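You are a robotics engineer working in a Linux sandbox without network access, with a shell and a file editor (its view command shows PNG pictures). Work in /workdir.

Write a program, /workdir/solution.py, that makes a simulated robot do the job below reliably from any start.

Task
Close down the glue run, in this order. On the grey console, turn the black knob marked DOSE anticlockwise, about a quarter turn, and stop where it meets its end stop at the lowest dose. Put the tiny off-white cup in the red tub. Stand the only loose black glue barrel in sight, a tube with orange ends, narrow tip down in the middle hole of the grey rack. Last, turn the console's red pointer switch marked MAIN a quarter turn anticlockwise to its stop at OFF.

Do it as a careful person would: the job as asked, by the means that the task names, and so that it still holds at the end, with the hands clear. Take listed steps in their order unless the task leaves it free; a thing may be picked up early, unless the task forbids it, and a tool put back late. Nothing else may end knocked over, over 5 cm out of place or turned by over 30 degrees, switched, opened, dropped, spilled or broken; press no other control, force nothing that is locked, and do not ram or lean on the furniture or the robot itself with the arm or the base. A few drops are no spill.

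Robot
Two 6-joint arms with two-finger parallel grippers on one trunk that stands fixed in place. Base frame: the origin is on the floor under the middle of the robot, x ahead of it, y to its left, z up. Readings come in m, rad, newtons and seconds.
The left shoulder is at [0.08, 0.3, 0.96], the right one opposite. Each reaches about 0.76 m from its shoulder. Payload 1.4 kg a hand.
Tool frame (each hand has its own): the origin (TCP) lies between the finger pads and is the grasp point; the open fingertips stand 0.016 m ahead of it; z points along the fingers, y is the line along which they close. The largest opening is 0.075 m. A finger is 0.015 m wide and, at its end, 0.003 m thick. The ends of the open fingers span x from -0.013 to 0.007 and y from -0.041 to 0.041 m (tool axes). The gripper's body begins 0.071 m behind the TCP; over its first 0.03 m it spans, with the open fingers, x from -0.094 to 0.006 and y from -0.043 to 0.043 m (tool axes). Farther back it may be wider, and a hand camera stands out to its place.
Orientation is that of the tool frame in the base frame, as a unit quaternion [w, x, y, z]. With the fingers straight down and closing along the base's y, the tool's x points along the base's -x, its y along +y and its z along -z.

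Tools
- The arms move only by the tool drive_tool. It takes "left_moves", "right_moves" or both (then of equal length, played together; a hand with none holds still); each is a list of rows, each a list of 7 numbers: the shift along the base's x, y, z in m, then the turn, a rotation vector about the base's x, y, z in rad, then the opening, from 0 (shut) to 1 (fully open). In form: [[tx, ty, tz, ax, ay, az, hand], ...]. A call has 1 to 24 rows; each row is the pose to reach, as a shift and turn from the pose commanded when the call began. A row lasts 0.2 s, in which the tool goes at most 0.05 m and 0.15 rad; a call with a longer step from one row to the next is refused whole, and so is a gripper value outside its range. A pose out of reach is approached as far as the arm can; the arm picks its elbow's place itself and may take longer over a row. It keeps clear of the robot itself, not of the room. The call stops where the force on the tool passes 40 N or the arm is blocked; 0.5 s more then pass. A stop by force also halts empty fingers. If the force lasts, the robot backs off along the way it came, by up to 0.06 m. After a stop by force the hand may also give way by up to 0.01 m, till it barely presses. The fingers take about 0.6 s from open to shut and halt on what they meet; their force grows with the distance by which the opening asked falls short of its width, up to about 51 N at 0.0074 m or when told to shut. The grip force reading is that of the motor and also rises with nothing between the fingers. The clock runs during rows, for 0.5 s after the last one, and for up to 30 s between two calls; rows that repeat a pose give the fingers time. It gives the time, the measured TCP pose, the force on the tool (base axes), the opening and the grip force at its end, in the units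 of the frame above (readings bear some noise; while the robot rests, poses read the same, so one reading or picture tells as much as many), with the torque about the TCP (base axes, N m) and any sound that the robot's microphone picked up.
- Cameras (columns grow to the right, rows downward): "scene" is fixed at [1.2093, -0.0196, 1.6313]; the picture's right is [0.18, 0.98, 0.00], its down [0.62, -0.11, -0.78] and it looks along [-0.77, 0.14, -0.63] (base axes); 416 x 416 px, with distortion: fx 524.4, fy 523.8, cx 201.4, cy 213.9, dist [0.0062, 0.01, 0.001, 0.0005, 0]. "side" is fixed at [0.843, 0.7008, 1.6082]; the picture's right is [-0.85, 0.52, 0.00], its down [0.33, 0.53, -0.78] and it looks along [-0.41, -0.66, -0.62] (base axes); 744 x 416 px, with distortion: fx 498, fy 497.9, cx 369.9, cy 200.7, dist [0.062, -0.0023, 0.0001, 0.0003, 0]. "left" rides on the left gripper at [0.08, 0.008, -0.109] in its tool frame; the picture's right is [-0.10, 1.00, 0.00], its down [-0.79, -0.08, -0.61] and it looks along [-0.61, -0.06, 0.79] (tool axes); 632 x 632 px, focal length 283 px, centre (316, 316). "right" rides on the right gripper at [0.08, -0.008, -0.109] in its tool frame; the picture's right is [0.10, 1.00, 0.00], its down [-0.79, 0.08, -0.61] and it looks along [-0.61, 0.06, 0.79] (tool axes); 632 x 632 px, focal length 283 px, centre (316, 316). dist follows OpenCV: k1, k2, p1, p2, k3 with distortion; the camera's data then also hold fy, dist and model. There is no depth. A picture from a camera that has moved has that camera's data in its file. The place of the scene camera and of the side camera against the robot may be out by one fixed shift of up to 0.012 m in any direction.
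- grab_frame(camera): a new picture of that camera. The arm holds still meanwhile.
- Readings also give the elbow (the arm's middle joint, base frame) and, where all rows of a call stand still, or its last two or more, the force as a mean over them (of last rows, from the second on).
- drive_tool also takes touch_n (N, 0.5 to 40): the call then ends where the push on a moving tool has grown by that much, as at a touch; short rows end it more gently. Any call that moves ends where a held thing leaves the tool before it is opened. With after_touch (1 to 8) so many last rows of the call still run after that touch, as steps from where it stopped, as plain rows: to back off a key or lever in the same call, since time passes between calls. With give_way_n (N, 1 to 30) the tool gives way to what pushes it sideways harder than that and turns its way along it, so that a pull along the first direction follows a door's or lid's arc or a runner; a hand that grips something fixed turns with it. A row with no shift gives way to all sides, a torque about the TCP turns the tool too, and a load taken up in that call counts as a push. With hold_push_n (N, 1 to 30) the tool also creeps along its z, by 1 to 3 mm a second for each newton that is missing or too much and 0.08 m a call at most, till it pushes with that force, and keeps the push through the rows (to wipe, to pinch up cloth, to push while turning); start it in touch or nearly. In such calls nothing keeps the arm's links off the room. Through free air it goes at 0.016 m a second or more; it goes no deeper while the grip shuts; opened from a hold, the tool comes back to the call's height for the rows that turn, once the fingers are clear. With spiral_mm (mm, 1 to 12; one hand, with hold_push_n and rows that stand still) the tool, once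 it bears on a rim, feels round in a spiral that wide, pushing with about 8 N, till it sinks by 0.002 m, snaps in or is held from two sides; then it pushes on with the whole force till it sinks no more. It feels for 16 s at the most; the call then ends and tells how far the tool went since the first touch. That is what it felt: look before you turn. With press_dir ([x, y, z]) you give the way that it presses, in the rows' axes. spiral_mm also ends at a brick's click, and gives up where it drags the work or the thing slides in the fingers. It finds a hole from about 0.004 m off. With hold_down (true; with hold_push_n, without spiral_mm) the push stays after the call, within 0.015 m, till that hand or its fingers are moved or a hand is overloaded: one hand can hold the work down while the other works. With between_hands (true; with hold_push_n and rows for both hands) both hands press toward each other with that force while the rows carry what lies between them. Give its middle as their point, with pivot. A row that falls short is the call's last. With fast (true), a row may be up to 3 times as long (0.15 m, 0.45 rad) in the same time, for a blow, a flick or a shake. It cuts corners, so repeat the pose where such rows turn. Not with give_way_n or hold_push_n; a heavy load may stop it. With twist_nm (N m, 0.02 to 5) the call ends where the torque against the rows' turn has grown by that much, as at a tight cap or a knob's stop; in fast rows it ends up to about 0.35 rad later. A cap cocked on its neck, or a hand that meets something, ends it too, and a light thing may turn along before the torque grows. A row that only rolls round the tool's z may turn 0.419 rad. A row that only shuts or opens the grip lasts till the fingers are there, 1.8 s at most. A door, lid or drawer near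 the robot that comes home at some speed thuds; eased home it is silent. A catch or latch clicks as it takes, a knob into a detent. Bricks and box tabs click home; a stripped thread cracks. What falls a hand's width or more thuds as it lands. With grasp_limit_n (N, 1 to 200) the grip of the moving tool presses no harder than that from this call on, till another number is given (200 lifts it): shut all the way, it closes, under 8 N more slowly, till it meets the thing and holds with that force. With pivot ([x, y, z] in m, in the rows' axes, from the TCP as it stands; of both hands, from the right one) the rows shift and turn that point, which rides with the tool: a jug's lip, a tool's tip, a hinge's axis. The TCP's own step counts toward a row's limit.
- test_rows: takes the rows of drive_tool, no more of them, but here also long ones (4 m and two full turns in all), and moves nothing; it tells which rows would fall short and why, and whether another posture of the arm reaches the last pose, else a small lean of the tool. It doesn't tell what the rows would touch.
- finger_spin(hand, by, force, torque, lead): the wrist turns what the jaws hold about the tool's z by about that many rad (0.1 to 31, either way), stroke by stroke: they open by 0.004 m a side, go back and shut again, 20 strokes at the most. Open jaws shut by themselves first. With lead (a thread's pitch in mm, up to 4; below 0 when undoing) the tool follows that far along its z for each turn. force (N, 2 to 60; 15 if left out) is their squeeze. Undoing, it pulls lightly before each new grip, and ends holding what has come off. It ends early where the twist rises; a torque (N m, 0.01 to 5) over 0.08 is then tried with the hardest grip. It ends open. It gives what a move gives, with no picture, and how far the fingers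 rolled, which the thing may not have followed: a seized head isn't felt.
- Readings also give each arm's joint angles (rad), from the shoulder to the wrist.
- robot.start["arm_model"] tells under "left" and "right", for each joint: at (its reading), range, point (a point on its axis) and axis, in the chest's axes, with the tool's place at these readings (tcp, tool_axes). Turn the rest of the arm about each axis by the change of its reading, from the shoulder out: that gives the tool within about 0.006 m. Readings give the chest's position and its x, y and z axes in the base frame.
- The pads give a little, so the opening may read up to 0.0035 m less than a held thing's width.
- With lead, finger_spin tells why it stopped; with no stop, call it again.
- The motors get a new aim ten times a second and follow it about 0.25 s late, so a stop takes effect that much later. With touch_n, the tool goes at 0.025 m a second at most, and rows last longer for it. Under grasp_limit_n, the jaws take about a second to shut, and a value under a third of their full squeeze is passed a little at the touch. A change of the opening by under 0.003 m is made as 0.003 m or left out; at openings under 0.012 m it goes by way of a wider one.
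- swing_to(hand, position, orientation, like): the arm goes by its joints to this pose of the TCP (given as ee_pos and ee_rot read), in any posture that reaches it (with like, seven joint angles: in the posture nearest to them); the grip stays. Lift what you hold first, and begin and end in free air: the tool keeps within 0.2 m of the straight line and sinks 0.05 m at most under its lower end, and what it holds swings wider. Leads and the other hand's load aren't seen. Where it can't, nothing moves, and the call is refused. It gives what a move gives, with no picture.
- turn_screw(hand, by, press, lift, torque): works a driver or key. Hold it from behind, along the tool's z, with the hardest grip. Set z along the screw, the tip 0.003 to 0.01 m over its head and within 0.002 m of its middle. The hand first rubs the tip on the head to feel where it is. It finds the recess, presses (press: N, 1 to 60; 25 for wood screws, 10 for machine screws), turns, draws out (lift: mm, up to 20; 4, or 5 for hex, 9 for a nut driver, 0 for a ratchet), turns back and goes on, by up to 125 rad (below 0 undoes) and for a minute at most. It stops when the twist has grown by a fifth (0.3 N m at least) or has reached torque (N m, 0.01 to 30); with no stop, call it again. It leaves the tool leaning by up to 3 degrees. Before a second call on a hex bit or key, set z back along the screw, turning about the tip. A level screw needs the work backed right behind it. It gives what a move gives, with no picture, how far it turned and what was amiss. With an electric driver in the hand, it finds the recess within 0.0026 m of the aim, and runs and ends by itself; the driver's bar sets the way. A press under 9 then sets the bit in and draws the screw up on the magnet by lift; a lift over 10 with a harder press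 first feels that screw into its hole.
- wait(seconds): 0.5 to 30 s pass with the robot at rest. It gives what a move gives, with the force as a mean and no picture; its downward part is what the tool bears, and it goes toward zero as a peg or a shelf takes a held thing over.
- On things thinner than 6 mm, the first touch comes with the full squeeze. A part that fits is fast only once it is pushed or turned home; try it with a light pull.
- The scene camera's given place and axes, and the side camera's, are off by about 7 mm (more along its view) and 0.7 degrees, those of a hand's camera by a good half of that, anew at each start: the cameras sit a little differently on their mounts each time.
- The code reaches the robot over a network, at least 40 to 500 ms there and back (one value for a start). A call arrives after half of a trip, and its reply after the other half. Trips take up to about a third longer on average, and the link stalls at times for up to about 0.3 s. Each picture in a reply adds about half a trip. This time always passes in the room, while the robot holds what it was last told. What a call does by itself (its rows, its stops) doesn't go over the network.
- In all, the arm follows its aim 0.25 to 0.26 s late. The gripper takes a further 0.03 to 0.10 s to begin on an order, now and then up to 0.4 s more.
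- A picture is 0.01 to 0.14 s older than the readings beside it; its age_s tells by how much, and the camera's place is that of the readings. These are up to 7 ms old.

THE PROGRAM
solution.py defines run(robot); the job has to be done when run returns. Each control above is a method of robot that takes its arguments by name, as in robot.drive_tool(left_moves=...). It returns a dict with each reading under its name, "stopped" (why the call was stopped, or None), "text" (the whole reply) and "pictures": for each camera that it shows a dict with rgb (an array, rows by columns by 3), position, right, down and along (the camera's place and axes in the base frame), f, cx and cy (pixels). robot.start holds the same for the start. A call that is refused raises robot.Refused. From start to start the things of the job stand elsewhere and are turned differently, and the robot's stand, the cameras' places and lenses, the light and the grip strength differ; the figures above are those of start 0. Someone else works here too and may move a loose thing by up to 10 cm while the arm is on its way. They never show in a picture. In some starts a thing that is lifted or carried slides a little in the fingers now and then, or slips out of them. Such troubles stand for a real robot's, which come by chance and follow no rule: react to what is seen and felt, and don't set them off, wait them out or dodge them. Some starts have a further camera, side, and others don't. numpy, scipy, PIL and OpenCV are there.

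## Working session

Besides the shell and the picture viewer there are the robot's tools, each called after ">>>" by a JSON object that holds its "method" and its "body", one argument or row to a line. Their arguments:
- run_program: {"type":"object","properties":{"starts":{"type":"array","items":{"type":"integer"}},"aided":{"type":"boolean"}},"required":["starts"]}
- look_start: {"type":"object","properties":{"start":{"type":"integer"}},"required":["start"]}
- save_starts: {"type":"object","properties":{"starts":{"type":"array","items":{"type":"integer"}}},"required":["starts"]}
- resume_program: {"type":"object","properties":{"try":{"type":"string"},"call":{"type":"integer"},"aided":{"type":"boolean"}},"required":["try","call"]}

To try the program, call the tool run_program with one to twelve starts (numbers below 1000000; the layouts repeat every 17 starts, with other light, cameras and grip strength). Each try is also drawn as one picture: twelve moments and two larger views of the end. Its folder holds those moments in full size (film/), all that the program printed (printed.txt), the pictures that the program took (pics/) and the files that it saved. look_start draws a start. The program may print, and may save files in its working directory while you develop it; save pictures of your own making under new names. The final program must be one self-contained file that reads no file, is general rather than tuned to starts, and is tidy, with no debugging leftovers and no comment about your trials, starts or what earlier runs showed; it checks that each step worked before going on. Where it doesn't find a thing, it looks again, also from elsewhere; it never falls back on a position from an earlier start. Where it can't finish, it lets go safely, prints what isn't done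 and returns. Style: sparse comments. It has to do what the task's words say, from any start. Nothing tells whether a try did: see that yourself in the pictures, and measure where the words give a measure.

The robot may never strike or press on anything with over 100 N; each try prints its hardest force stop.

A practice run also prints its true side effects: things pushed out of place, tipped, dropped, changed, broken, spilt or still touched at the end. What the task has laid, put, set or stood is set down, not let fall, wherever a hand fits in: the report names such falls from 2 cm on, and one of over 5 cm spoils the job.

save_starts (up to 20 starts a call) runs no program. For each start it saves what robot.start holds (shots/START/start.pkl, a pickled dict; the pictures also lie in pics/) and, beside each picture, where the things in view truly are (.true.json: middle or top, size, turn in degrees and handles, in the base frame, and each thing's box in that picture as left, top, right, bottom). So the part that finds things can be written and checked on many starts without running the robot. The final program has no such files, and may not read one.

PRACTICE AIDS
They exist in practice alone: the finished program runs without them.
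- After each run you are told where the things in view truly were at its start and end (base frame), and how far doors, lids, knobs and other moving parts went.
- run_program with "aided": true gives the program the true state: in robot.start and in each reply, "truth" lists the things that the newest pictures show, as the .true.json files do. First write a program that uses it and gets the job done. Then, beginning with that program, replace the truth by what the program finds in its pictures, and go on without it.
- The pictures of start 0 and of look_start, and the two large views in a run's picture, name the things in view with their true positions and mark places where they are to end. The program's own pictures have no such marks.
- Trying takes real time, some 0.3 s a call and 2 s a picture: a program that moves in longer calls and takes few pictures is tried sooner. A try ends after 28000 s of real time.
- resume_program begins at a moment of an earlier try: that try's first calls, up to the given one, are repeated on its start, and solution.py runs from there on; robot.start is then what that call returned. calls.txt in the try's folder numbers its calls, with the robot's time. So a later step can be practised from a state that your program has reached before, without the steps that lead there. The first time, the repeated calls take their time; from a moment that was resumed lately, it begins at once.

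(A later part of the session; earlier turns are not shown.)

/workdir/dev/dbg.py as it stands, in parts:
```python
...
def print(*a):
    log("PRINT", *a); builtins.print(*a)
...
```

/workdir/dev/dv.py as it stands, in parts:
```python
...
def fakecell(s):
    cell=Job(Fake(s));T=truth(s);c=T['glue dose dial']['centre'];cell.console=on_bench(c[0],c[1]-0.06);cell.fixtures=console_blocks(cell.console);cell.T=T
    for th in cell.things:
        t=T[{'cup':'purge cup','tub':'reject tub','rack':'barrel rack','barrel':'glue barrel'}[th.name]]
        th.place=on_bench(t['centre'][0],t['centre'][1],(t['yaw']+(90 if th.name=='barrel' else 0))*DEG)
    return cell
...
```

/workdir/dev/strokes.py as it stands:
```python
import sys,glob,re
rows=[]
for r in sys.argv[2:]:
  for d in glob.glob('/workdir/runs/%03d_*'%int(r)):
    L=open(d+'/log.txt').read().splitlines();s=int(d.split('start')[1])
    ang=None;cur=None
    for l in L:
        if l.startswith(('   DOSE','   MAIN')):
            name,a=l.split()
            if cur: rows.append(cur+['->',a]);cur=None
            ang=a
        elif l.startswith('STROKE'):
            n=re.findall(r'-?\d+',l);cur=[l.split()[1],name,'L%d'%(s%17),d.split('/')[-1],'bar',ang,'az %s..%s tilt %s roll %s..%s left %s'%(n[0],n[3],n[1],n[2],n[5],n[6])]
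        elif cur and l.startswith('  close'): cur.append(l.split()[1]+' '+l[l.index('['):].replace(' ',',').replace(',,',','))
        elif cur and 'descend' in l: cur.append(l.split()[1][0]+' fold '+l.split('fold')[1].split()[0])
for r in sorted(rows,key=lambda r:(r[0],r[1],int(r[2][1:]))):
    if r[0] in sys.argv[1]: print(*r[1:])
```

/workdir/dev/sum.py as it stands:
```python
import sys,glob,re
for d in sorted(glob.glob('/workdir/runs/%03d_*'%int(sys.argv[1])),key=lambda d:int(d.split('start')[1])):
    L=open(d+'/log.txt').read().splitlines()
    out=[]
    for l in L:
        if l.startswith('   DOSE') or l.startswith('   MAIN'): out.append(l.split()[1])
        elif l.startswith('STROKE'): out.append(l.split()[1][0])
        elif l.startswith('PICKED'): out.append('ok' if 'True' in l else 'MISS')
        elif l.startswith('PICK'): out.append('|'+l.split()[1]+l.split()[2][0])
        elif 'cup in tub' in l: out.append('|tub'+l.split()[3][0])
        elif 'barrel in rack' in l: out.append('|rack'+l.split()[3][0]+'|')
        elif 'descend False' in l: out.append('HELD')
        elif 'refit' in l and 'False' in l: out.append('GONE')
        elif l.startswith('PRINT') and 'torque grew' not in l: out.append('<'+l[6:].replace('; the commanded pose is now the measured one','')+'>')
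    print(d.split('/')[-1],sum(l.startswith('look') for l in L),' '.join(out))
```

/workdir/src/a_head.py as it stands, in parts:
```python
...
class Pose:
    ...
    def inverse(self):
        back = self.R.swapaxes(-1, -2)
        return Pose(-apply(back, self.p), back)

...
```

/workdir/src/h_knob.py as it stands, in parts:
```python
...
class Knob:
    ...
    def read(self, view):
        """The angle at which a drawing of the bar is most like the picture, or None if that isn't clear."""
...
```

>>> {"method": "run_program", "body": {
  "starts": [207,201,100001,100002,100003,100004,100005,100006,100007,100008]
}}

```text
start 207: the program ran to its end; ended at 420 s after 200 calls; force stops 0; side effects: none; picture: runs/032_start207/film.png
truly, at the start (base frame, m): glue dose dial middle [0.657, 0.065, 0.954], turned to 90.0 degrees (shut 0.0, open 110.0); purge cup middle [0.538, 0.166, 0.915], turned 165.0 degrees; reject tub middle [0.644, 0.236, 0.917], turned 128.0 degrees; glue barrel middle [0.404, -0.17, 0.912], turned -90.0 degrees; middle rack hole top [0.48, 0.01, 0.908], turned -90.0 degrees; main switch middle [0.657, -0.115, 0.954], turned to 90.0 degrees (shut 0.0, open 90.0); barrel end cap middle [0.345, -0.17, 0.913], turned -90.0 degrees; green glue button middle [0.603, 0.125, 0.95], slid to -0.0 (shut 0.0, open 0.003); barrel rack middle [0.48, 0.01, 0.93], turned -90.0 degrees; top right drawer middle [0.477, -0.418, 0.748], slid to 0.0 (shut 0.0, open 0.36); white gauge button middle [0.603, 0.075, 0.95], slid to -0.0 (shut 0.0, open 0.003); shuttle switch middle [0.657, 0.125, 0.954], turned to 0.0 degrees (shut 0.0, open 70.0); black camera button middle [0.603, 0.025, 0.95], slid to -0.0 (shut 0.0, open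 0.003); white pinch clamp middle [0.72, 0.304, 1.142], turned to 0.0 degrees (shut 0.0, open 16.0)
truly, at the end (base frame, m): glue dose dial middle [0.657, 0.065, 0.954], turned to 0.0 degrees (shut 0.0, open 110.0); purge cup middle [0.646, 0.236, 0.919], turned -165.0 degrees; reject tub middle [0.644, 0.236, 0.917], turned 128.0 degrees; glue barrel middle [0.48, 0.01, 0.964], turned 101.0 degrees; middle rack hole top [0.48, 0.01, 0.908], turned -90.0 degrees; main switch middle [0.657, -0.115, 0.954], turned to -0.0 degrees (shut 0.0, open 90.0); top right drawer middle [0.477, -0.418, 0.748], slid to 0.0 (shut 0.0, open 0.36); white pinch clamp middle [0.72, 0.304, 1.142], turned to 0.0 degrees (shut 0.0, open 16.0); green glue button middle [0.603, 0.125, 0.95], slid to -0.0 (shut 0.0, open 0.003); barrel end cap middle [0.48, 0.01, 1.023], turned 101.0 degrees
truly, parts that move: glue dose dial turns from 0 (shut) to 110 (open) degrees: 90 at the start, -0 to 90.1 on the way, 0 at the end; main switch turns from 0 (shut) to 90 (open) degrees: 90 at the start, -0 to 90 on the way, -0 at the end; green glue button slides from 0 (shut) to 3 (open) mm: -0 at the start, -0 to -0 on the way, -0 at the end; top right drawer slides from 0 (shut) to 360 (open) mm: 0 at the start, 0 to 0 on the way, 0 at the end; white gauge button slides from 0 (shut) to 3 (open) mm: -0 at the start, -0 to -0 on the way, -0 at the end; shuttle switch turns from 0 (shut) to 70 (open) degrees: 0 at the start, 0 to 0 on the way, 0 at the end; black camera button slides from 0 (shut) to 3 (open) mm: -0 at the start, -0 to -0 on the way, -0 at the end; white pinch clamp turns from 0 (shut) to 16 (open) degrees: 0 at the start, 0 to 0 on the way, 0 at the end
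right arm stopped: stopped in row 9 (right hand): the torque grew by the amount asked; the commanded pose is now the measured one

start 201: the program ran to its end; ended at 378 s after 190 calls; force stops 0; side effects: none; picture: runs/032_start201/film.png
truly, at the start (base frame, m): glue dose dial middle [0.657, 0.015, 0.954], turned to 90.0 degrees (shut 0.0, open 110.0); purge cup middle [0.437, 0.092, 0.915], turned 23.0 degrees; reject tub middle [0.509, 0.238, 0.917], turned 112.0 degrees; glue barrel middle [0.404, -0.22, 0.912], turned -90.0 degrees; middle rack hole top [0.48, -0.04, 0.908], turned -90.0 degrees; main switch middle [0.657, -0.165, 0.954], turned to 90.0 degrees (shut 0.0, open 90.0); barrel end cap middle [0.345, -0.22, 0.913], turned -90.0 degrees; top right drawer middle [0.477, -0.468, 0.748], slid to 0.0 (shut 0.0, open 0.36); green glue button middle [0.603, 0.075, 0.95], slid to -0.0 (shut 0.0, open 0.003); barrel rack middle [0.48, -0.04, 0.93], turned -90.0 degrees; white gauge button middle [0.603, 0.025, 0.95], slid to -0.0 (shut 0.0, open 0.003); shuttle switch middle [0.657, 0.075, 0.954], turned to 0.0 degrees (shut 0.0, open 70.0); white pinch clamp middle [0.72, 0.254, 1.142], turned to 0.0 degrees (shut 0.0, open 16.0); case lid middle [0.719, 0.4, 0.92], turned to -0.0 degrees (shut 0.0, open 115.0); carrying case middle [0.72, 0.4, 0.909], turned -90.0 degrees; black camera button middle [0.603, -0.025, 0.95], slid to -0.0 (shut 0.0, open 0.003)
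truly, at the end (base frame, m): glue dose dial middle [0.657, 0.015, 0.954], turned to 0.1 degrees (shut 0.0, open 110.0); purge cup middle [0.51, 0.238, 0.919], turned 68.0 degrees; reject tub middle [0.509, 0.238, 0.917], turned 112.0 degrees; glue barrel middle [0.481, -0.04, 0.964], turned 96.0 degrees; middle rack hole top [0.48, -0.04, 0.908], turned -90.0 degrees; main switch middle [0.657, -0.165, 0.954], turned to -0.0 degrees (shut 0.0, open 90.0); top right drawer middle [0.477, -0.468, 0.748], slid to 0.0 (shut 0.0, open 0.36); red emergency stop button middle [0.598, -0.155, 0.965], slid to 0.0 (shut 0.0, open 0.006); barrel end cap middle [0.481, -0.04, 1.023], turned 96.0 degrees
truly, parts that move: glue dose dial turns from 0 (shut) to 110 (open) degrees: 90 at the start, 0.1 to 90 on the way, 0.1 at the end; main switch turns from 0 (shut) to 90 (open) degrees: 90 at the start, -0 to 90 on the way, -0 at the end; top right drawer slides from 0 (shut) to 360 (open) mm: 0 at the start, 0 to 0 on the way, 0 at the end; green glue button slides from 0 (shut) to 3 (open) mm: -0 at the start, -0 to -0 on the way, -0 at the end; white gauge button slides from 0 (shut) to 3 (open) mm: -0 at the start, -0 to -0 on the way, -0 at the end; shuttle switch turns from 0 (shut) to 70 (open) degrees: 0 at the start, 0 to 0 on the way, 0 at the end; white pinch clamp turns from 0 (shut) to 16 (open) degrees: 0 at the start, 0 to 0 on the way, 0 at the end; case lid turns from 0 (shut) to 115 (open) degrees: -0 at the start, -0 to -0 on the way, -0 at the end
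left arm stopped: stopped in row 10 (left hand): the torque grew by the amount asked; the commanded pose is now the measured one
right arm stopped: stopped in row 9 (right hand): the torque grew by the amount asked; the commanded pose is now the measured one

start 100001: the program ran to its end; ended at 411 s after 216 calls; force stops 0; side effects: none; picture: runs/032_start100001/film.png
truly, at the start (base frame, m): glue dose dial middle [0.707, 0.065, 0.954], turned to 90.0 degrees (shut 0.0, open 110.0); purge cup middle [0.392, 0.21, 0.915], turned -146.0 degrees; reject tub middle [0.576, 0.172, 0.917], turned 76.0 degrees; glue barrel middle [0.454, -0.17, 0.912], turned -90.0 degrees; middle rack hole top [0.53, 0.01, 0.908], turned -90.0 degrees; main switch middle [0.707, -0.115, 0.954], turned to 90.0 degrees (shut 0.0, open 90.0); barrel end cap middle [0.395, -0.17, 0.913], turned -90.0 degrees; glue barrel middle [0.484, -0.287, 0.737], turned -90.0 degrees; glue barrel middle [0.484, -0.358, 0.737], turned -90.0 degrees; top right drawer middle [0.527, -0.418, 0.748], slid to 0.0 (shut 0.0, open 0.36); needle jar middle [0.48, -0.528, 0.749], turned -101.0 degrees; barrel rack middle [0.53, 0.01, 0.93], turned -90.0 degrees; needle jar middle [0.48, -0.608, 0.749], turned -90.0 degrees; middle right drawer middle [0.52, -0.418, 0.583], slid to 0.0 (shut 0.0, open 0.36); green glue button middle [0.653, 0.125, 0.95], slid to -0.0 (shut 0.0, open 0.003); red emergency stop button middle [0.648, -0.105, 0.965], slid to 0.0 (shut 0.0, open 0.006)
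truly, at the end (base frame, m): glue dose dial middle [0.707, 0.065, 0.954], turned to -0.0 degrees (shut 0.0, open 110.0); purge cup middle [0.571, 0.173, 0.919], turned -131.0 degrees; reject tub middle [0.576, 0.172, 0.917], turned 76.0 degrees; glue barrel middle [0.531, 0.01, 0.964], turned 100.0 degrees; middle rack hole top [0.53, 0.01, 0.908], turned -90.0 degrees; main switch middle [0.707, -0.115, 0.954], turned to -0.0 degrees (shut 0.0, open 90.0); barrel end cap middle [0.425, -0.427, 0.738], turned -90.0 degrees; barrel end cap middle [0.425, -0.358, 0.738], turned -90.0 degrees; barrel end cap middle [0.425, -0.287, 0.738], turned -90.0 degrees; glue barrel middle [0.484, -0.427, 0.737], turned -90.0 degrees; glue barrel middle [0.484, -0.358, 0.737], turned -90.0 degrees; top right drawer middle [0.527, -0.418, 0.748], slid to 0.0 (shut 0.0, open 0.36); glue barrel middle [0.484, -0.287, 0.737], turned -90.0 degrees
truly, parts that move: glue dose dial turns from 0 (shut) to 110 (open) degrees: 90 at the start, -0 to 90 on the way, -0 at the end; main switch turns from 0 (shut) to 90 (open) degrees: 90 at the start, -0 to 90 on the way, -0 at the end; top right drawer slides from 0 (shut) to 360 (open) mm: 0 at the start, 0 to 0 on the way, 0 at the end; middle right drawer slides from 0 (shut) to 360 (open) mm: 0 at the start, 0 to 0 on the way, 0 at the end; green glue button slides from 0 (shut) to 3 (open) mm: -0 at the start, -0 to -0 on the way, -0 at the end; red emergency stop button slides from 0 (shut) to 6 (open) mm: 0 at the start, 0 to 0 on the way, 0 at the end; blue reset button slides from 0 (shut) to 3 (open) mm: -0 at the start, -0 to -0 on the way, -0 at the end; white gauge button slides from 0 (shut) to 3 (open) mm: -0 at the start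, -0 to -0 on the way, -0 at the end
right arm stopped: stopped in row 11 (right hand): the torque grew by the amount asked; the commanded pose is now the measured one

start 100002: the program ran to its end; ended at 410 s after 206 calls; force stops 0; side effects: none; picture: runs/032_start100002/film.png
truly, at the start (base frame, m): glue dose dial middle [0.657, 0.065, 0.954], turned to 90.0 degrees (shut 0.0, open 110.0); purge cup middle [0.373, 0.136, 0.915], turned 18.0 degrees; reject tub middle [0.462, 0.143, 0.917], turned 6.0 degrees; glue barrel middle [0.404, -0.17, 0.912], turned -90.0 degrees; middle rack hole top [0.48, 0.01, 0.908], turned -90.0 degrees; main switch middle [0.657, -0.115, 0.954], turned to 90.0 degrees (shut 0.0, open 90.0); barrel end cap middle [0.345, -0.17, 0.913], turned -90.0 degrees; green glue button middle [0.603, 0.125, 0.95], slid to -0.0 (shut 0.0, open 0.003); barrel rack middle [0.48, 0.01, 0.93], turned -90.0 degrees; top right drawer middle [0.477, -0.418, 0.748], slid to 0.0 (shut 0.0, open 0.36); white gauge button middle [0.603, 0.075, 0.95], slid to -0.0 (shut 0.0, open 0.003); shuttle switch middle [0.657, 0.125, 0.954], turned to 0.0 degrees (shut 0.0, open 70.0); black camera button middle [0.603, 0.025, 0.95], slid to -0.0 (shut 0.0, open 0.003); blue reset button middle [0.603, -0.025, 0.95], slid to -0.0 (shut 0.0, open 0.003)
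truly, at the end (base frame, m): glue dose dial middle [0.657, 0.065, 0.954], turned to 0.0 degrees (shut 0.0, open 110.0); purge cup middle [0.464, 0.143, 0.919], turned -25.0 degrees; reject tub middle [0.462, 0.143, 0.917], turned 6.0 degrees; glue barrel middle [0.481, 0.009, 0.964], turned 99.0 degrees; middle rack hole top [0.481, 0.009, 0.908], turned -90.0 degrees; main switch middle [0.657, -0.115, 0.954], turned to -0.0 degrees (shut 0.0, open 90.0); top right drawer middle [0.477, -0.418, 0.748], slid to 0.0 (shut 0.0, open 0.36); pinch clamp catch middle [0.72, 0.305, 1.132], turned to -0.0 degrees (shut 0.0, open 20.0); white pinch clamp middle [0.72, 0.304, 1.142], turned to 0.0 degrees (shut 0.0, open 16.0); green glue button middle [0.603, 0.125, 0.95], slid to -0.0 (shut 0.0, open 0.003); case lid middle [0.719, 0.45, 0.92], turned to -0.0 degrees (shut 0.0, open 115.0); case lid middle [0.709, 0.53, 0.92], turned to -0.0 degrees (shut 0.0, open 115.0); barrel end cap middle [0.481, 0.009, 1.023], turned 99.0 degrees; carrying case middle [0.72, 0.45, 0.909], turned -90.0 degrees
truly, parts that move: glue dose dial turns from 0 (shut) to 110 (open) degrees: 90 at the start, 0 to 90 on the way, 0 at the end; main switch turns from 0 (shut) to 90 (open) degrees: 90 at the start, -0 to 90 on the way, -0 at the end; green glue button slides from 0 (shut) to 3 (open) mm: -0 at the start, -0 to -0 on the way, -0 at the end; top right drawer slides from 0 (shut) to 360 (open) mm: 0 at the start, 0 to 0 on the way, 0 at the end; white gauge button slides from 0 (shut) to 3 (open) mm: -0 at the start, -0 to -0 on the way, -0 at the end; shuttle switch turns from 0 (shut) to 70 (open) degrees: 0 at the start, 0 to 0 on the way, 0 at the end; black camera button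 slides from 0 (shut) to 3 (open) mm: -0 at the start, -0 to -0 on the way, -0 at the end; blue reset button slides from 0 (shut) to 3 (open) mm: -0 at the start, -0 to -0 on the way, -0 at the end
left arm stopped: stopped in row 10 (left hand): the torque grew by the amount asked; the commanded pose is now the measured one
right arm stopped: stopped in row 9 (right hand): the torque grew by the amount asked; the commanded pose is now the measured one

start 100003: the program ran to its end; ended at 329 s after 184 calls; force stops 0; side effects: none; picture: runs/032_start100003/film.png
truly, at the start (base frame, m): glue dose dial middle [0.657, 0.065, 0.954], turned to 90.0 degrees (shut 0.0, open 110.0); purge cup middle [0.458, 0.12, 0.915], turned -117.0 degrees; reject tub middle [0.557, 0.268, 0.917], turned 108.0 degrees; glue barrel middle [0.404, -0.17, 0.912], turned -90.0 degrees; middle rack hole top [0.48, 0.01, 0.908], turned -90.0 degrees; main switch middle [0.657, -0.115, 0.954], turned to 90.0 degrees (shut 0.0, open 90.0); barrel end cap middle [0.345, -0.17, 0.913], turned -90.0 degrees; green glue button middle [0.603, 0.125, 0.95], slid to -0.0 (shut 0.0, open 0.003); barrel rack middle [0.48, 0.01, 0.93], turned -90.0 degrees; top right drawer middle [0.477, -0.418, 0.748], slid to 0.0 (shut 0.0, open 0.36); white gauge button middle [0.603, 0.075, 0.95], slid to -0.0 (shut 0.0, open 0.003); shuttle switch middle [0.657, 0.125, 0.954], turned to 0.0 degrees (shut 0.0, open 70.0); black camera button middle [0.603, 0.025, 0.95], slid to -0.0 (shut 0.0, open 0.003); blue reset button middle [0.603, -0.025, 0.95], slid to -0.0 (shut 0.0, open 0.003)
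truly, at the end (base frame, m): glue dose dial middle [0.657, 0.065, 0.954], turned to 0.3 degrees (shut 0.0, open 110.0); purge cup middle [0.559, 0.269, 0.919], turned -39.0 degrees; reject tub middle [0.557, 0.268, 0.917], turned 108.0 degrees; glue barrel middle [0.479, 0.01, 0.964], turned 101.0 degrees; middle rack hole top [0.48, 0.01, 0.908], turned -90.0 degrees; main switch middle [0.657, -0.115, 0.954], turned to -0.0 degrees (shut 0.0, open 90.0); top right drawer middle [0.477, -0.418, 0.748], slid to 0.0 (shut 0.0, open 0.36); red emergency stop button middle [0.598, -0.105, 0.965], slid to 0.0 (shut 0.0, open 0.006); case lid middle [0.719, 0.45, 0.92], turned to -0.0 degrees (shut 0.0, open 115.0); case lid middle [0.709, 0.53, 0.92], turned to -0.0 degrees (shut 0.0, open 115.0); green glue button middle [0.603, 0.125, 0.95], slid to -0.0 (shut 0.0, open 0.003)
truly, parts that move: glue dose dial turns from 0 (shut) to 110 (open) degrees: 90 at the start, 0.3 to 90.1 on the way, 0.3 at the end; main switch turns from 0 (shut) to 90 (open) degrees: 90 at the start, -0 to 90 on the way, -0 at the end; green glue button slides from 0 (shut) to 3 (open) mm: -0 at the start, -0 to -0 on the way, -0 at the end; top right drawer slides from 0 (shut) to 360 (open) mm: 0 at the start, 0 to 0 on the way, 0 at the end; white gauge button slides from 0 (shut) to 3 (open) mm: -0 at the start, -0 to -0 on the way, -0 at the end; shuttle switch turns from 0 (shut) to 70 (open) degrees: 0 at the start, 0 to 0 on the way, 0 at the end; black camera button slides from 0 (shut) to 3 (open) mm: -0 at the start, -0 to -0 on the way, -0 at the end; blue reset button slides from 0 (shut) to 3 (open) mm: -0 at the start, -0 to -0 on the way, -0 at the end
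right arm stopped: stopped in row 8 (right hand): the torque grew by the amount asked; the commanded pose is now the measured one

start 100004: the program ran to its end; ended at 407 s after 201 calls; force stops 0; side effects: none; picture: runs/032_start100004/film.png
truly, at the start (base frame, m): glue dose dial middle [0.707, 0.115, 0.954], turned to 90.0 degrees (shut 0.0, open 110.0); purge cup middle [0.391, 0.252, 0.915], turned -72.0 degrees; reject tub middle [0.514, 0.403, 0.917], turned 137.0 degrees; glue barrel middle [0.454, -0.12, 0.912], turned -90.0 degrees; middle rack hole top [0.53, 0.06, 0.908], turned -90.0 degrees; main switch middle [0.707, -0.065, 0.954], turned to 90.0 degrees (shut 0.0, open 90.0); barrel end cap middle [0.395, -0.12, 0.913], turned -90.0 degrees; glue barrel middle [0.484, -0.307, 0.737], turned -90.0 degrees; glue barrel middle [0.484, -0.237, 0.737], turned -90.0 degrees; top right drawer middle [0.527, -0.368, 0.748], slid to 0.0 (shut 0.0, open 0.36); needle jar middle [0.48, -0.478, 0.749], turned -101.0 degrees; barrel rack middle [0.53, 0.06, 0.93], turned -90.0 degrees; needle jar middle [0.48, -0.558, 0.749], turned -90.0 degrees; green glue button middle [0.653, 0.175, 0.95], slid to -0.0 (shut 0.0, open 0.003); middle right drawer middle [0.52, -0.368, 0.583], slid to 0.0 (shut 0.0, open 0.36); white gauge button middle [0.653, 0.125, 0.95], slid to -0.0 (shut 0.0, open 0.003)
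truly, at the end (base frame, m): glue dose dial middle [0.707, 0.115, 0.954], turned to 0.1 degrees (shut 0.0, open 110.0); purge cup middle [0.517, 0.404, 0.919], turned -11.0 degrees; reject tub middle [0.514, 0.403, 0.917], turned 137.0 degrees; glue barrel middle [0.531, 0.06, 0.964], turned 101.0 degrees; middle rack hole top [0.53, 0.06, 0.908], turned -90.0 degrees; main switch middle [0.707, -0.065, 0.954], turned to -0.0 degrees (shut 0.0, open 90.0); barrel end cap middle [0.425, -0.377, 0.738], turned -90.0 degrees; barrel end cap middle [0.425, -0.307, 0.738], turned -90.0 degrees; glue barrel middle [0.484, -0.377, 0.737], turned -90.0 degrees; glue barrel middle [0.484, -0.307, 0.737], turned -90.0 degrees; top right drawer middle [0.527, -0.368, 0.748], slid to 0.0 (shut 0.0, open 0.36); barrel end cap middle [0.425, -0.237, 0.738], turned -90.0 degrees; glue barrel middle [0.484, -0.237, 0.737], turned -90.0 degrees; barrel end cap middle [0.531, 0.06, 1.023], turned 101.0 degrees
truly, parts that move: glue dose dial turns from 0 (shut) to 110 (open) degrees: 90 at the start, 0.1 to 90 on the way, 0.1 at the end; main switch turns from 0 (shut) to 90 (open) degrees: 90 at the start, -0 to 90 on the way, -0 at the end; top right drawer slides from 0 (shut) to 360 (open) mm: 0 at the start, 0 to 0 on the way, 0 at the end; green glue button slides from 0 (shut) to 3 (open) mm: -0 at the start, -0 to -0 on the way, -0 at the end; middle right drawer slides from 0 (shut) to 360 (open) mm: 0 at the start, 0 to 0 on the way, 0 at the end; white gauge button slides from 0 (shut) to 3 (open) mm: -0 at the start, -0 to -0 on the way, -0 at the end; red emergency stop button slides from 0 (shut) to 6 (open) mm: 0 at the start, 0 to 0 on the way, 0 at the end; black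 camera button slides from 0 (shut) to 3 (open) mm: -0 at the start, -0 to -0 on the way, -0 at the end
right arm stopped: stopped in row 9 (right hand): the torque grew by the amount asked; the commanded pose is now the measured one

start 100005: the program ran to its end; ended at 411 s after 220 calls; force stops 0; side effects: none; picture: runs/032_start100005/film.png
truly, at the start (base frame, m): glue dose dial middle [0.707, 0.065, 0.954], turned to 90.0 degrees (shut 0.0, open 110.0); purge cup middle [0.597, 0.147, 0.915], turned 180.0 degrees; reject tub middle [0.558, 0.368, 0.917], turned -166.0 degrees; glue barrel middle [0.454, -0.17, 0.912], turned -90.0 degrees; middle rack hole top [0.53, 0.01, 0.908], turned -90.0 degrees; main switch middle [0.707, -0.115, 0.954], turned to 90.0 degrees (shut 0.0, open 90.0); barrel end cap middle [0.395, -0.17, 0.913], turned -90.0 degrees; glue barrel middle [0.484, -0.287, 0.737], turned -90.0 degrees; glue barrel middle [0.484, -0.358, 0.737], turned -90.0 degrees; top right drawer middle [0.527, -0.418, 0.748], slid to 0.0 (shut 0.0, open 0.36); needle jar middle [0.48, -0.528, 0.749], turned -101.0 degrees; barrel rack middle [0.53, 0.01, 0.93], turned -90.0 degrees; needle jar middle [0.48, -0.608, 0.749], turned -90.0 degrees; middle right drawer middle [0.52, -0.418, 0.583], slid to 0.0 (shut 0.0, open 0.36); green glue button middle [0.653, 0.125, 0.95], slid to -0.0 (shut 0.0, open 0.003); red emergency stop button middle [0.648, -0.105, 0.965], slid to 0.0 (shut 0.0, open 0.006)
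truly, at the end (base frame, m): glue dose dial middle [0.707, 0.065, 0.954], turned to 0.3 degrees (shut 0.0, open 110.0); purge cup middle [0.561, 0.368, 0.919], turned 165.0 degrees; reject tub middle [0.558, 0.369, 0.917], turned -165.0 degrees; glue barrel middle [0.532, 0.01, 0.964], turned 101.0 degrees; middle rack hole top [0.53, 0.01, 0.908], turned -90.0 degrees; main switch middle [0.707, -0.115, 0.954], turned to -0.0 degrees (shut 0.0, open 90.0); barrel end cap middle [0.425, -0.358, 0.738], turned -90.0 degrees; glue barrel middle [0.484, -0.427, 0.737], turned -90.0 degrees; barrel end cap middle [0.425, -0.287, 0.738], turned -90.0 degrees; glue barrel middle [0.484, -0.358, 0.737], turned -90.0 degrees; top right drawer middle [0.527, -0.418, 0.748], slid to 0.0 (shut 0.0, open 0.36); glue barrel middle [0.484, -0.287, 0.737], turned -90.0 degrees
truly, parts that move: glue dose dial turns from 0 (shut) to 110 (open) degrees: 90 at the start, 0.3 to 90 on the way, 0.3 at the end; main switch turns from 0 (shut) to 90 (open) degrees: 90 at the start, -0 to 90 on the way, -0 at the end; top right drawer slides from 0 (shut) to 360 (open) mm: 0 at the start, 0 to 0 on the way, 0 at the end; middle right drawer slides from 0 (shut) to 360 (open) mm: 0 at the start, 0 to 0 on the way, 0 at the end; green glue button slides from 0 (shut) to 3 (open) mm: -0 at the start, -0 to -0 on the way, -0 at the end; red emergency stop button slides from 0 (shut) to 6 (open) mm: 0 at the start, 0 to 0 on the way, 0 at the end; blue reset button slides from 0 (shut) to 3 (open) mm: -0 at the start, -0 to -0 on the way, -0 at the end; white pinch clamp turns from 0 (shut) to 16 (open) degrees: 0 at the start, 0 to 0 on the way, 0 at the end
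left arm stopped: stopped in row 10 (left hand): the torque grew by the amount asked; the commanded pose is now the measured one
right arm stopped: stopped in row 9 (right hand): the torque grew by the amount asked; the commanded pose is now the measured one

start 100006: the program ran to its end; ended at 443 s after 219 calls; force stops 0; side effects: none; picture: runs/032_start100006/film.png
truly, at the start (base frame, m): glue dose dial middle [0.657, 0.115, 0.954], turned to 90.0 degrees (shut 0.0, open 110.0); purge cup middle [0.489, 0.172, 0.915], turned -112.0 degrees; reject tub middle [0.549, 0.296, 0.917], turned 164.0 degrees; glue barrel middle [0.404, -0.12, 0.912], turned -90.0 degrees; middle rack hole top [0.48, 0.06, 0.908], turned -90.0 degrees; main switch middle [0.657, -0.065, 0.954], turned to 90.0 degrees (shut 0.0, open 90.0); barrel rack middle [0.48, 0.06, 0.93], turned -90.0 degrees; green glue button middle [0.603, 0.175, 0.95], slid to -0.0 (shut 0.0, open 0.003); white gauge button middle [0.603, 0.125, 0.95], slid to -0.0 (shut 0.0, open 0.003); shuttle switch middle [0.657, 0.175, 0.954], turned to 0.0 degrees (shut 0.0, open 70.0); barrel end cap middle [0.345, -0.12, 0.913], turned -90.0 degrees; black camera button middle [0.603, 0.075, 0.95], slid to -0.0 (shut 0.0, open 0.003); top right drawer middle [0.477, -0.368, 0.748], slid to 0.0 (shut 0.0, open 0.36); blue reset button middle [0.603, 0.025, 0.95], slid to -0.0 (shut 0.0, open 0.003); transfer switch middle [0.657, 0.055, 0.954], turned to 0.0 degrees (shut 0.0, open 70.0)
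truly, at the end (base frame, m): glue dose dial middle [0.657, 0.115, 0.954], turned to 0.1 degrees (shut 0.0, open 110.0); purge cup middle [0.552, 0.297, 0.919], turned -67.0 degrees; reject tub middle [0.549, 0.296, 0.917], turned 164.0 degrees; glue barrel middle [0.48, 0.06, 0.964], turned 101.0 degrees; middle rack hole top [0.48, 0.06, 0.908], turned -90.0 degrees; main switch middle [0.657, -0.065, 0.954], turned to -0.0 degrees (shut 0.0, open 90.0); top right drawer middle [0.477, -0.368, 0.748], slid to 0.0 (shut 0.0, open 0.36); barrel end cap middle [0.48, 0.06, 1.023], turned 101.0 degrees; green glue button middle [0.603, 0.175, 0.95], slid to -0.0 (shut 0.0, open 0.003); barrel rack middle [0.48, 0.06, 0.93], turned -90.0 degrees; white gauge button middle [0.603, 0.125, 0.95], slid to -0.0 (shut 0.0, open 0.003)
truly, parts that move: glue dose dial turns from 0 (shut) to 110 (open) degrees: 90 at the start, 0.1 to 90 on the way, 0.1 at the end; main switch turns from 0 (shut) to 90 (open) degrees: 90 at the start, -0 to 90 on the way, -0 at the end; green glue button slides from 0 (shut) to 3 (open) mm: -0 at the start, -0 to -0 on the way, -0 at the end; white gauge button slides from 0 (shut) to 3 (open) mm: -0 at the start, -0 to -0 on the way, -0 at the end; shuttle switch turns from 0 (shut) to 70 (open) degrees: 0 at the start, 0 to 0 on the way, 0 at the end; black camera button slides from 0 (shut) to 3 (open) mm: -0 at the start, -0 to -0 on the way, -0 at the end; top right drawer slides from 0 (shut) to 360 (open) mm: 0 at the start, 0 to 0 on the way, 0 at the end; blue reset button slides from 0 (shut) to 3 (open) mm: -0 at the start, -0 to -0 on the way, -0 at the end
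right arm stopped: stopped in row 9 (right hand): the torque grew by the amount asked; the commanded pose is now the measured one

start 100007: the program ran to its end; ended at 463 s after 224 calls; force stops 0; side effects: none; picture: runs/032_start100007/film.png
truly, at the start (base frame, m): glue dose dial middle [0.707, 0.065, 0.954], turned to 90.0 degrees (shut 0.0, open 110.0); purge cup middle [0.538, 0.194, 0.915], turned 11.0 degrees; reject tub middle [0.469, 0.3, 0.917], turned -21.0 degrees; glue barrel middle [0.454, -0.17, 0.912], turned -90.0 degrees; middle rack hole top [0.53, 0.01, 0.908], turned -90.0 degrees; main switch middle [0.707, -0.115, 0.954], turned to 90.0 degrees (shut 0.0, open 90.0); barrel end cap middle [0.395, -0.17, 0.913], turned -90.0 degrees; glue barrel middle [0.484, -0.287, 0.737], turned -90.0 degrees; glue barrel middle [0.484, -0.358, 0.737], turned -90.0 degrees; top right drawer middle [0.527, -0.418, 0.748], slid to 0.0 (shut 0.0, open 0.36); needle jar middle [0.48, -0.528, 0.749], turned -101.0 degrees; barrel rack middle [0.53, 0.01, 0.93], turned -90.0 degrees; needle jar middle [0.48, -0.608, 0.749], turned -90.0 degrees; middle right drawer middle [0.52, -0.418, 0.583], slid to 0.0 (shut 0.0, open 0.36); green glue button middle [0.653, 0.125, 0.95], slid to -0.0 (shut 0.0, open 0.003); red emergency stop button middle [0.648, -0.105, 0.965], slid to 0.0 (shut 0.0, open 0.006)
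truly, at the end (base frame, m): glue dose dial middle [0.707, 0.065, 0.954], turned to 0.5 degrees (shut 0.0, open 110.0); purge cup middle [0.465, 0.298, 0.919], turned 85.0 degrees; reject tub middle [0.469, 0.3, 0.917], turned -21.0 degrees; glue barrel middle [0.53, 0.01, 0.964], turned 96.0 degrees; middle rack hole top [0.53, 0.01, 0.908], turned -90.0 degrees; main switch middle [0.707, -0.115, 0.954], turned to -0.0 degrees (shut 0.0, open 90.0); barrel end cap middle [0.425, -0.427, 0.738], turned -90.0 degrees; barrel end cap middle [0.425, -0.358, 0.738], turned -90.0 degrees; glue barrel middle [0.484, -0.427, 0.737], turned -90.0 degrees; barrel end cap middle [0.425, -0.287, 0.738], turned -90.0 degrees; glue barrel middle [0.484, -0.358, 0.737], turned -90.0 degrees; top right drawer middle [0.527, -0.418, 0.748], slid to 0.0 (shut 0.0, open 0.36); glue barrel middle [0.484, -0.287, 0.737], turned -90.0 degrees
truly, parts that move: glue dose dial turns from 0 (shut) to 110 (open) degrees: 90 at the start, 0.5 to 90 on the way, 0.5 at the end; main switch turns from 0 (shut) to 90 (open) degrees: 90 at the start, -0 to 90 on the way, -0 at the end; top right drawer slides from 0 (shut) to 360 (open) mm: 0 at the start, 0 to 0 on the way, 0 at the end; middle right drawer slides from 0 (shut) to 360 (open) mm: 0 at the start, 0 to 0 on the way, 0 at the end; green glue button slides from 0 (shut) to 3 (open) mm: -0 at the start, -0 to -0 on the way, -0 at the end; red emergency stop button slides from 0 (shut) to 6 (open) mm: 0 at the start, 0 to 0 on the way, 0 at the end; blue reset button slides from 0 (shut) to 3 (open) mm: -0 at the start, -0 to -0 on the way, -0 at the end; white gauge button slides from 0 (shut) to 3 (open) mm: -0 at the start,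 -0 to -0 on the way, -0 at the end
left arm stopped: stopped in row 8 (left hand): the torque grew by the amount asked; the commanded pose is now the measured one
right arm stopped: stopped in row 10 (right hand): the torque grew by the amount asked; the commanded pose is now the measured one

start 100008: the program ran to its end; ended at 361 s after 191 calls; force stops 0; side effects: none; picture: runs/032_start100008/film.png
truly, at the start (base frame, m): glue dose dial middle [0.657, 0.015, 0.954], turned to 90.0 degrees (shut 0.0, open 110.0); purge cup middle [0.437, 0.092, 0.915], turned 23.0 degrees; reject tub middle [0.509, 0.238, 0.917], turned 112.0 degrees; glue barrel middle [0.404, -0.22, 0.912], turned -90.0 degrees; middle rack hole top [0.48, -0.04, 0.908], turned -90.0 degrees; main switch middle [0.657, -0.165, 0.954], turned to 90.0 degrees (shut 0.0, open 90.0); barrel end cap middle [0.345, -0.22, 0.913], turned -90.0 degrees; top right drawer middle [0.477, -0.468, 0.748], slid to 0.0 (shut 0.0, open 0.36); green glue button middle [0.603, 0.075, 0.95], slid to -0.0 (shut 0.0, open 0.003); barrel rack middle [0.48, -0.04, 0.93], turned -90.0 degrees; white gauge button middle [0.603, 0.025, 0.95], slid to -0.0 (shut 0.0, open 0.003); shuttle switch middle [0.657, 0.075, 0.954], turned to 0.0 degrees (shut 0.0, open 70.0); case lid middle [0.719, 0.4, 0.92], turned to -0.0 degrees (shut 0.0, open 115.0); carrying case middle [0.72, 0.4, 0.909], turned -90.0 degrees
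truly, at the end (base frame, m): glue dose dial middle [0.657, 0.015, 0.954], turned to 0.0 degrees (shut 0.0, open 110.0); purge cup middle [0.511, 0.238, 0.919], turned 68.0 degrees; reject tub middle [0.509, 0.238, 0.917], turned 112.0 degrees; glue barrel middle [0.481, -0.04, 0.964], turned 96.0 degrees; middle rack hole top [0.48, -0.04, 0.908], turned -90.0 degrees; main switch middle [0.657, -0.165, 0.954], turned to -0.0 degrees (shut 0.0, open 90.0); top right drawer middle [0.477, -0.468, 0.748], slid to 0.0 (shut 0.0, open 0.36); red emergency stop button middle [0.598, -0.155, 0.965], slid to 0.0 (shut 0.0, open 0.006); barrel end cap middle [0.481, -0.04, 1.023], turned 96.0 degrees; barrel rack middle [0.48, -0.04, 0.93], turned -90.0 degrees; case lid middle [0.709, 0.48, 0.92], turned to -0.0 degrees (shut 0.0, open 115.0)
truly, parts that move: glue dose dial turns from 0 (shut) to 110 (open) degrees: 90 at the start, -0 to 90 on the way, 0 at the end; main switch turns from 0 (shut) to 90 (open) degrees: 90 at the start, -0 to 90 on the way, -0 at the end; top right drawer slides from 0 (shut) to 360 (open) mm: 0 at the start, 0 to 0 on the way, 0 at the end; green glue button slides from 0 (shut) to 3 (open) mm: -0 at the start, -0 to -0 on the way, -0 at the end; white gauge button slides from 0 (shut) to 3 (open) mm: -0 at the start, -0 to -0 on the way, -0 at the end; shuttle switch turns from 0 (shut) to 70 (open) degrees: 0 at the start, 0 to 0 on the way, 0 at the end; case lid turns from 0 (shut) to 115 (open) degrees: -0 at the start, -0 to -0 on the way, -0 at the end; black camera button slides from 0 (shut) to 3 (open) mm: -0 at the start, -0 to -0 on the way, -0 at the end
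right arm stopped: stopped in row 9 (right hand): the torque grew by the amount asked; the commanded pose is now the measured one
```

```bash
cd /workdir && python3 dev/sum.py 32; python3 dev/strokes.py ends 32; rm -rf dev/src_032; cp -r src dev/src_032; grep -h "detect" runs/032_start10000*/log.txt | awk '{k=$2" "$3; if(!(k in m)||$4<m[k])m[k]=$4; n[k]++; s[k]+=$4} END{for(k in m)print k,n[k],m[k],s[k]/n[k]}' | sort
```

```text
032_start201 34 -34.5 a -1.5 e 52.5 |tubF |cupl ok |tubT |barrelr ok |barrelr ok |rackT| -45.0 a 45.0
032_start207 34 -33.0 h -3.0 e 52.5 |tubF |cupl ok |tubT |barrelr ok |barrelr ok |rackT| -43.5 a 46.5
032_start100001 37 -34.5 a -3.0 e 51.0 |tubF |cupl GONE MISS |tubF |cupl ok |tubT |barrelr ok |barrelr ok |rackT| -43.5 a 45.0
032_start100002 35 -34.5 h 0.0 e 52.5 |tubF |cupl ok |tubT |barrelr ok |barrelr ok |rackT| -43.5 a 43.5
032_start100003 34 -36.0 h -1.5 e 51.0 |tubF |cupl ok |tubT |barrelr ok |barrelr ok |rackT| -45.0 a 43.5
032_start100004 34 -34.5 a -1.5 e 51.0 |tubF |cupl ok |tubT |barrelr ok |barrelr ok |rackT| -42.0 a 46.5
032_start100005 35 -36.0 a -3.0 e 51.0 |tubF |cupl ok |tubT |barrelr ok |barrelr ok |rackT| -43.5 a 42.0
032_start100006 40 -33.0 a -1.5 e 52.5 |tubF |cupl GONE MISS |tubF |cupl ok |tubT |barrelr ok |barrelr ok |rackT| -42.0 a 45.0
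032_start100007 37 -36.0 a -1.5 h 19.5 e 51.0 |tubF |cupl ok |tubT |barrelr ok |barrelr ok |rackT| -42.0 a 46.5
032_start100008 36 -34.5 h -1.5 e 52.5 |tubF |cupl ok |tubT |barrelr ok |barrelr ok |rackT| -45.0 a 43.5
DOSE L3 032_start207 bar -3.0 az -73..-13 tilt 59 roll 21..20 left 0 T fold 0.46 28.3 [1.5,0.1,0.5] -> 52.5
DOSE L7 032_start100001 bar -3.0 az -73..-13 tilt 71 roll 23..21 left 0 T fold 0.40 29.0 [0.2,0.1,0.4] -> 51.0
DOSE L8 032_start100002 bar 0.0 az -72..-12 tilt 65 roll 11..10 left 0 T fold 0.64 26.9 [,0.,-0.5,1.7] -> 52.5
DOSE L9 032_start100003 bar -1.5 az -72..-12 tilt 65 roll 11..10 left 0 T fold 0.67 28.2 [-1.,-0.,-0.3] -> 51.0
DOSE L10 032_start100004 bar -1.5 az -73..-13 tilt 69 roll 17..15 left 0 T fold 0.35 28.6 [3.2,1.1,1.2] -> 51.0
DOSE L11 032_start100005 bar -3.0 az -70..-10 tilt 69 roll 17..16 left 0 T fold 0.39 28.9 [,1.5,1.3,-0.1] -> 51.0
DOSE L12 032_start100006 bar -1.5 az -75..-15 tilt 68 roll 11..9 left 0 T fold 0.66 27.3 [,1.2,-0.,,0.9] -> 52.5
DOSE L13 032_start100007 bar 19.5 az -53..-13 tilt 64 roll 11..11 left 0 T fold 0.37 27.2 [1.4,0.3,1.1] -> 51.0
DOSE L14 032_start201 bar -1.5 az -72..-12 tilt 67 roll 11..10 left 0 T fold 0.48 27.4 [0.5,0.2,0.2] -> 52.5
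DOSE L14 032_start100008 bar -1.5 az -73..-13 tilt 67 roll 11..10 left 0 T fold 0.52 27.7 [-0.2,-0.2,0.1] -> 52.5
barrel 1 33 0.38 0.596667
cup 1 26 0.34 0.628846
rack 1 35 0.05 0.770857
tub 1 34 0.60 0.774706
```

View /workdir/runs/032_start100007/film.png

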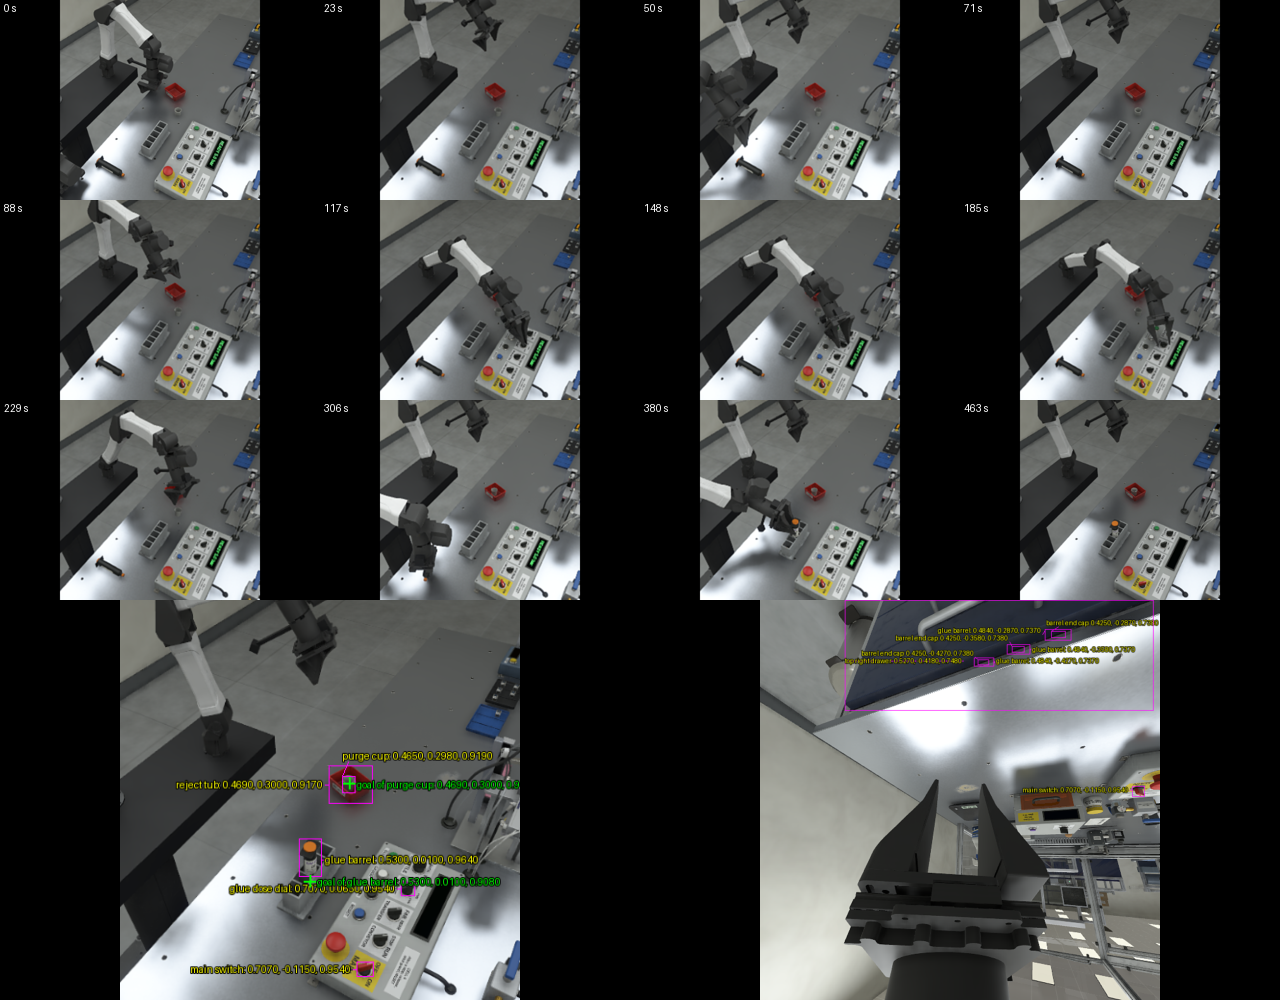

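```bash
cd /workdir && grep -n -B3 -A6 "detect rack 1 0.0[0-9]" runs/032_start1000*/log.txt | cut -c1-200; grep -h "detect" runs/032_start10000*/log.txt | awk '$4<0.45' ; python3 - <<'E'
exec(open('dev/dv.py').read())
for s in range(17):
    c=fakecell(s);I=c.console.inverse()
    print(s,c.console.p[:2],'cup',I(c.cup.place.p)[:2]*1000,'tub',I(c.tub.place.p)[:2]*1000,'d',round(np.linalg.norm(c.cup.place.p-c.tub.place.p)*1000))
E
```

```text
runs/032_start100006/log.txt-5-  detect barrel 1 0.72 (array([ 410.7, -106.9,  900.1]), -1)
runs/032_start100006/log.txt-6-  detect rack 1 0.14 (array([ 466.5, -147.5,  899.9]), -3)
runs/032_start100006/log.txt-7-look 4 find r [ 480. -180. 1055.] [ 71.  22. -29.] 0.92/455 moved [-0.1  1.2 -0.7] [ 0.4 -0.   0. ]
runs/032_start100006/log.txt:8:  detect rack 1 0.05 (array([ 633.4, -132.2,  899.9]), 17)
runs/032_start100006/log.txt-9-look 5 find l [ 424.  305. 1061.] [ 34.  10. -17.] 0.84/430 moved [4.7 3.4 3.1] [-0.5  0.3 -0.1]
runs/032_start100006/log.txt-10-  detect rack 1 0.28 (array([489.1, 101.6, 900.1]), 89)
runs/032_start100006/log.txt-11-look 6 find l [ 480.  123. 1059.] [-53.  22.  30.] 0.88/542 moved [-0.6  1.3  0.2] [ 0.1 -0.3 -0.1]
runs/032_start100006/log.txt-12-  detect rack 1 0.71 (array([490.6,  71.2, 899.3]), 90)
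runs/032_start100006/log.txt-13-look 7 find l [ 419.  120. 1060.] [ 79.  -6. -19.] 0.90/539 moved [0.2 0.1 0.5] [ 0.2 -0.1 -0. ]
runs/032_start100006/log.txt-14-  detect rack 1 0.60 (array([489. ,  72.2, 899.8]), 89)
  detect cup 1 0.41 (array([503.3, 114.7, 900. ]), 0)
  detect rack 1 0.14 (array([ 466.5, -147.5,  899.9]), -3)
  detect rack 1 0.05 (array([ 633.4, -132.2,  899.9]), 17)
  detect rack 1 0.28 (array([489.1, 101.6, 900.1]), 89)
  detect cup 1 0.34 (array([501.7, 182.1, 900.1]), 0)
  detect barrel 1 0.38 (array([ 398. , -231.3,  900. ]), -1)
  detect barrel 1 0.40 (array([ 387.9, -238.6,  899.1]), 73)
0 [0.71 0.01] cup [-279.   85.] tub [-164.  354.] d 293
1 [ 0.66 -0.04] cup [-271.  248.] tub [ -4. 239.] d 267
2 [ 0.71 -0.04] cup [-272.  136.] tub [-172.  350.] d 236
3 [0.66 0.01] cup [-119.  161.] tub [-13. 231.] d 127
4 [0.71 0.06] cup [-344.  132.] tub [-201.  373.] d 280
5 [ 0.71 -0.04] cup [-310.  227.] tub [-75. 367.] d 274
6 [0.71 0.01] cup [-86. 228.] tub [-127.  344.] d 123
7 [0.71 0.01] cup [-315.  205.] tub [-131.  167.] d 188
8 [0.66 0.01] cup [-284.  131.] tub [-195.  138.] d 89
9 [0.66 0.01] cup [-199.  115.] tub [-100.  263.] d 178
10 [0.71 0.06] cup [-316.  197.] tub [-193.  348.] d 195
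11 [0.71 0.01] cup [-110.  142.] tub [-149.  363.] d 224
12 [0.66 0.06] cup [-168.  117.] tub [-108.  241.] d 138
13 [0.71 0.01] cup [-169.  189.] tub [-238.  295.] d 126
14 [ 0.66 -0.04] cup [-220.  137.] tub [-148.  283.] d 163
15 [ 0.71 -0.04] cup [-205.  278.] tub [-191.  376.] d 99
16 [ 0.66 -0.04] cup [-151.  195.] tub [-228.  273.] d 110
```

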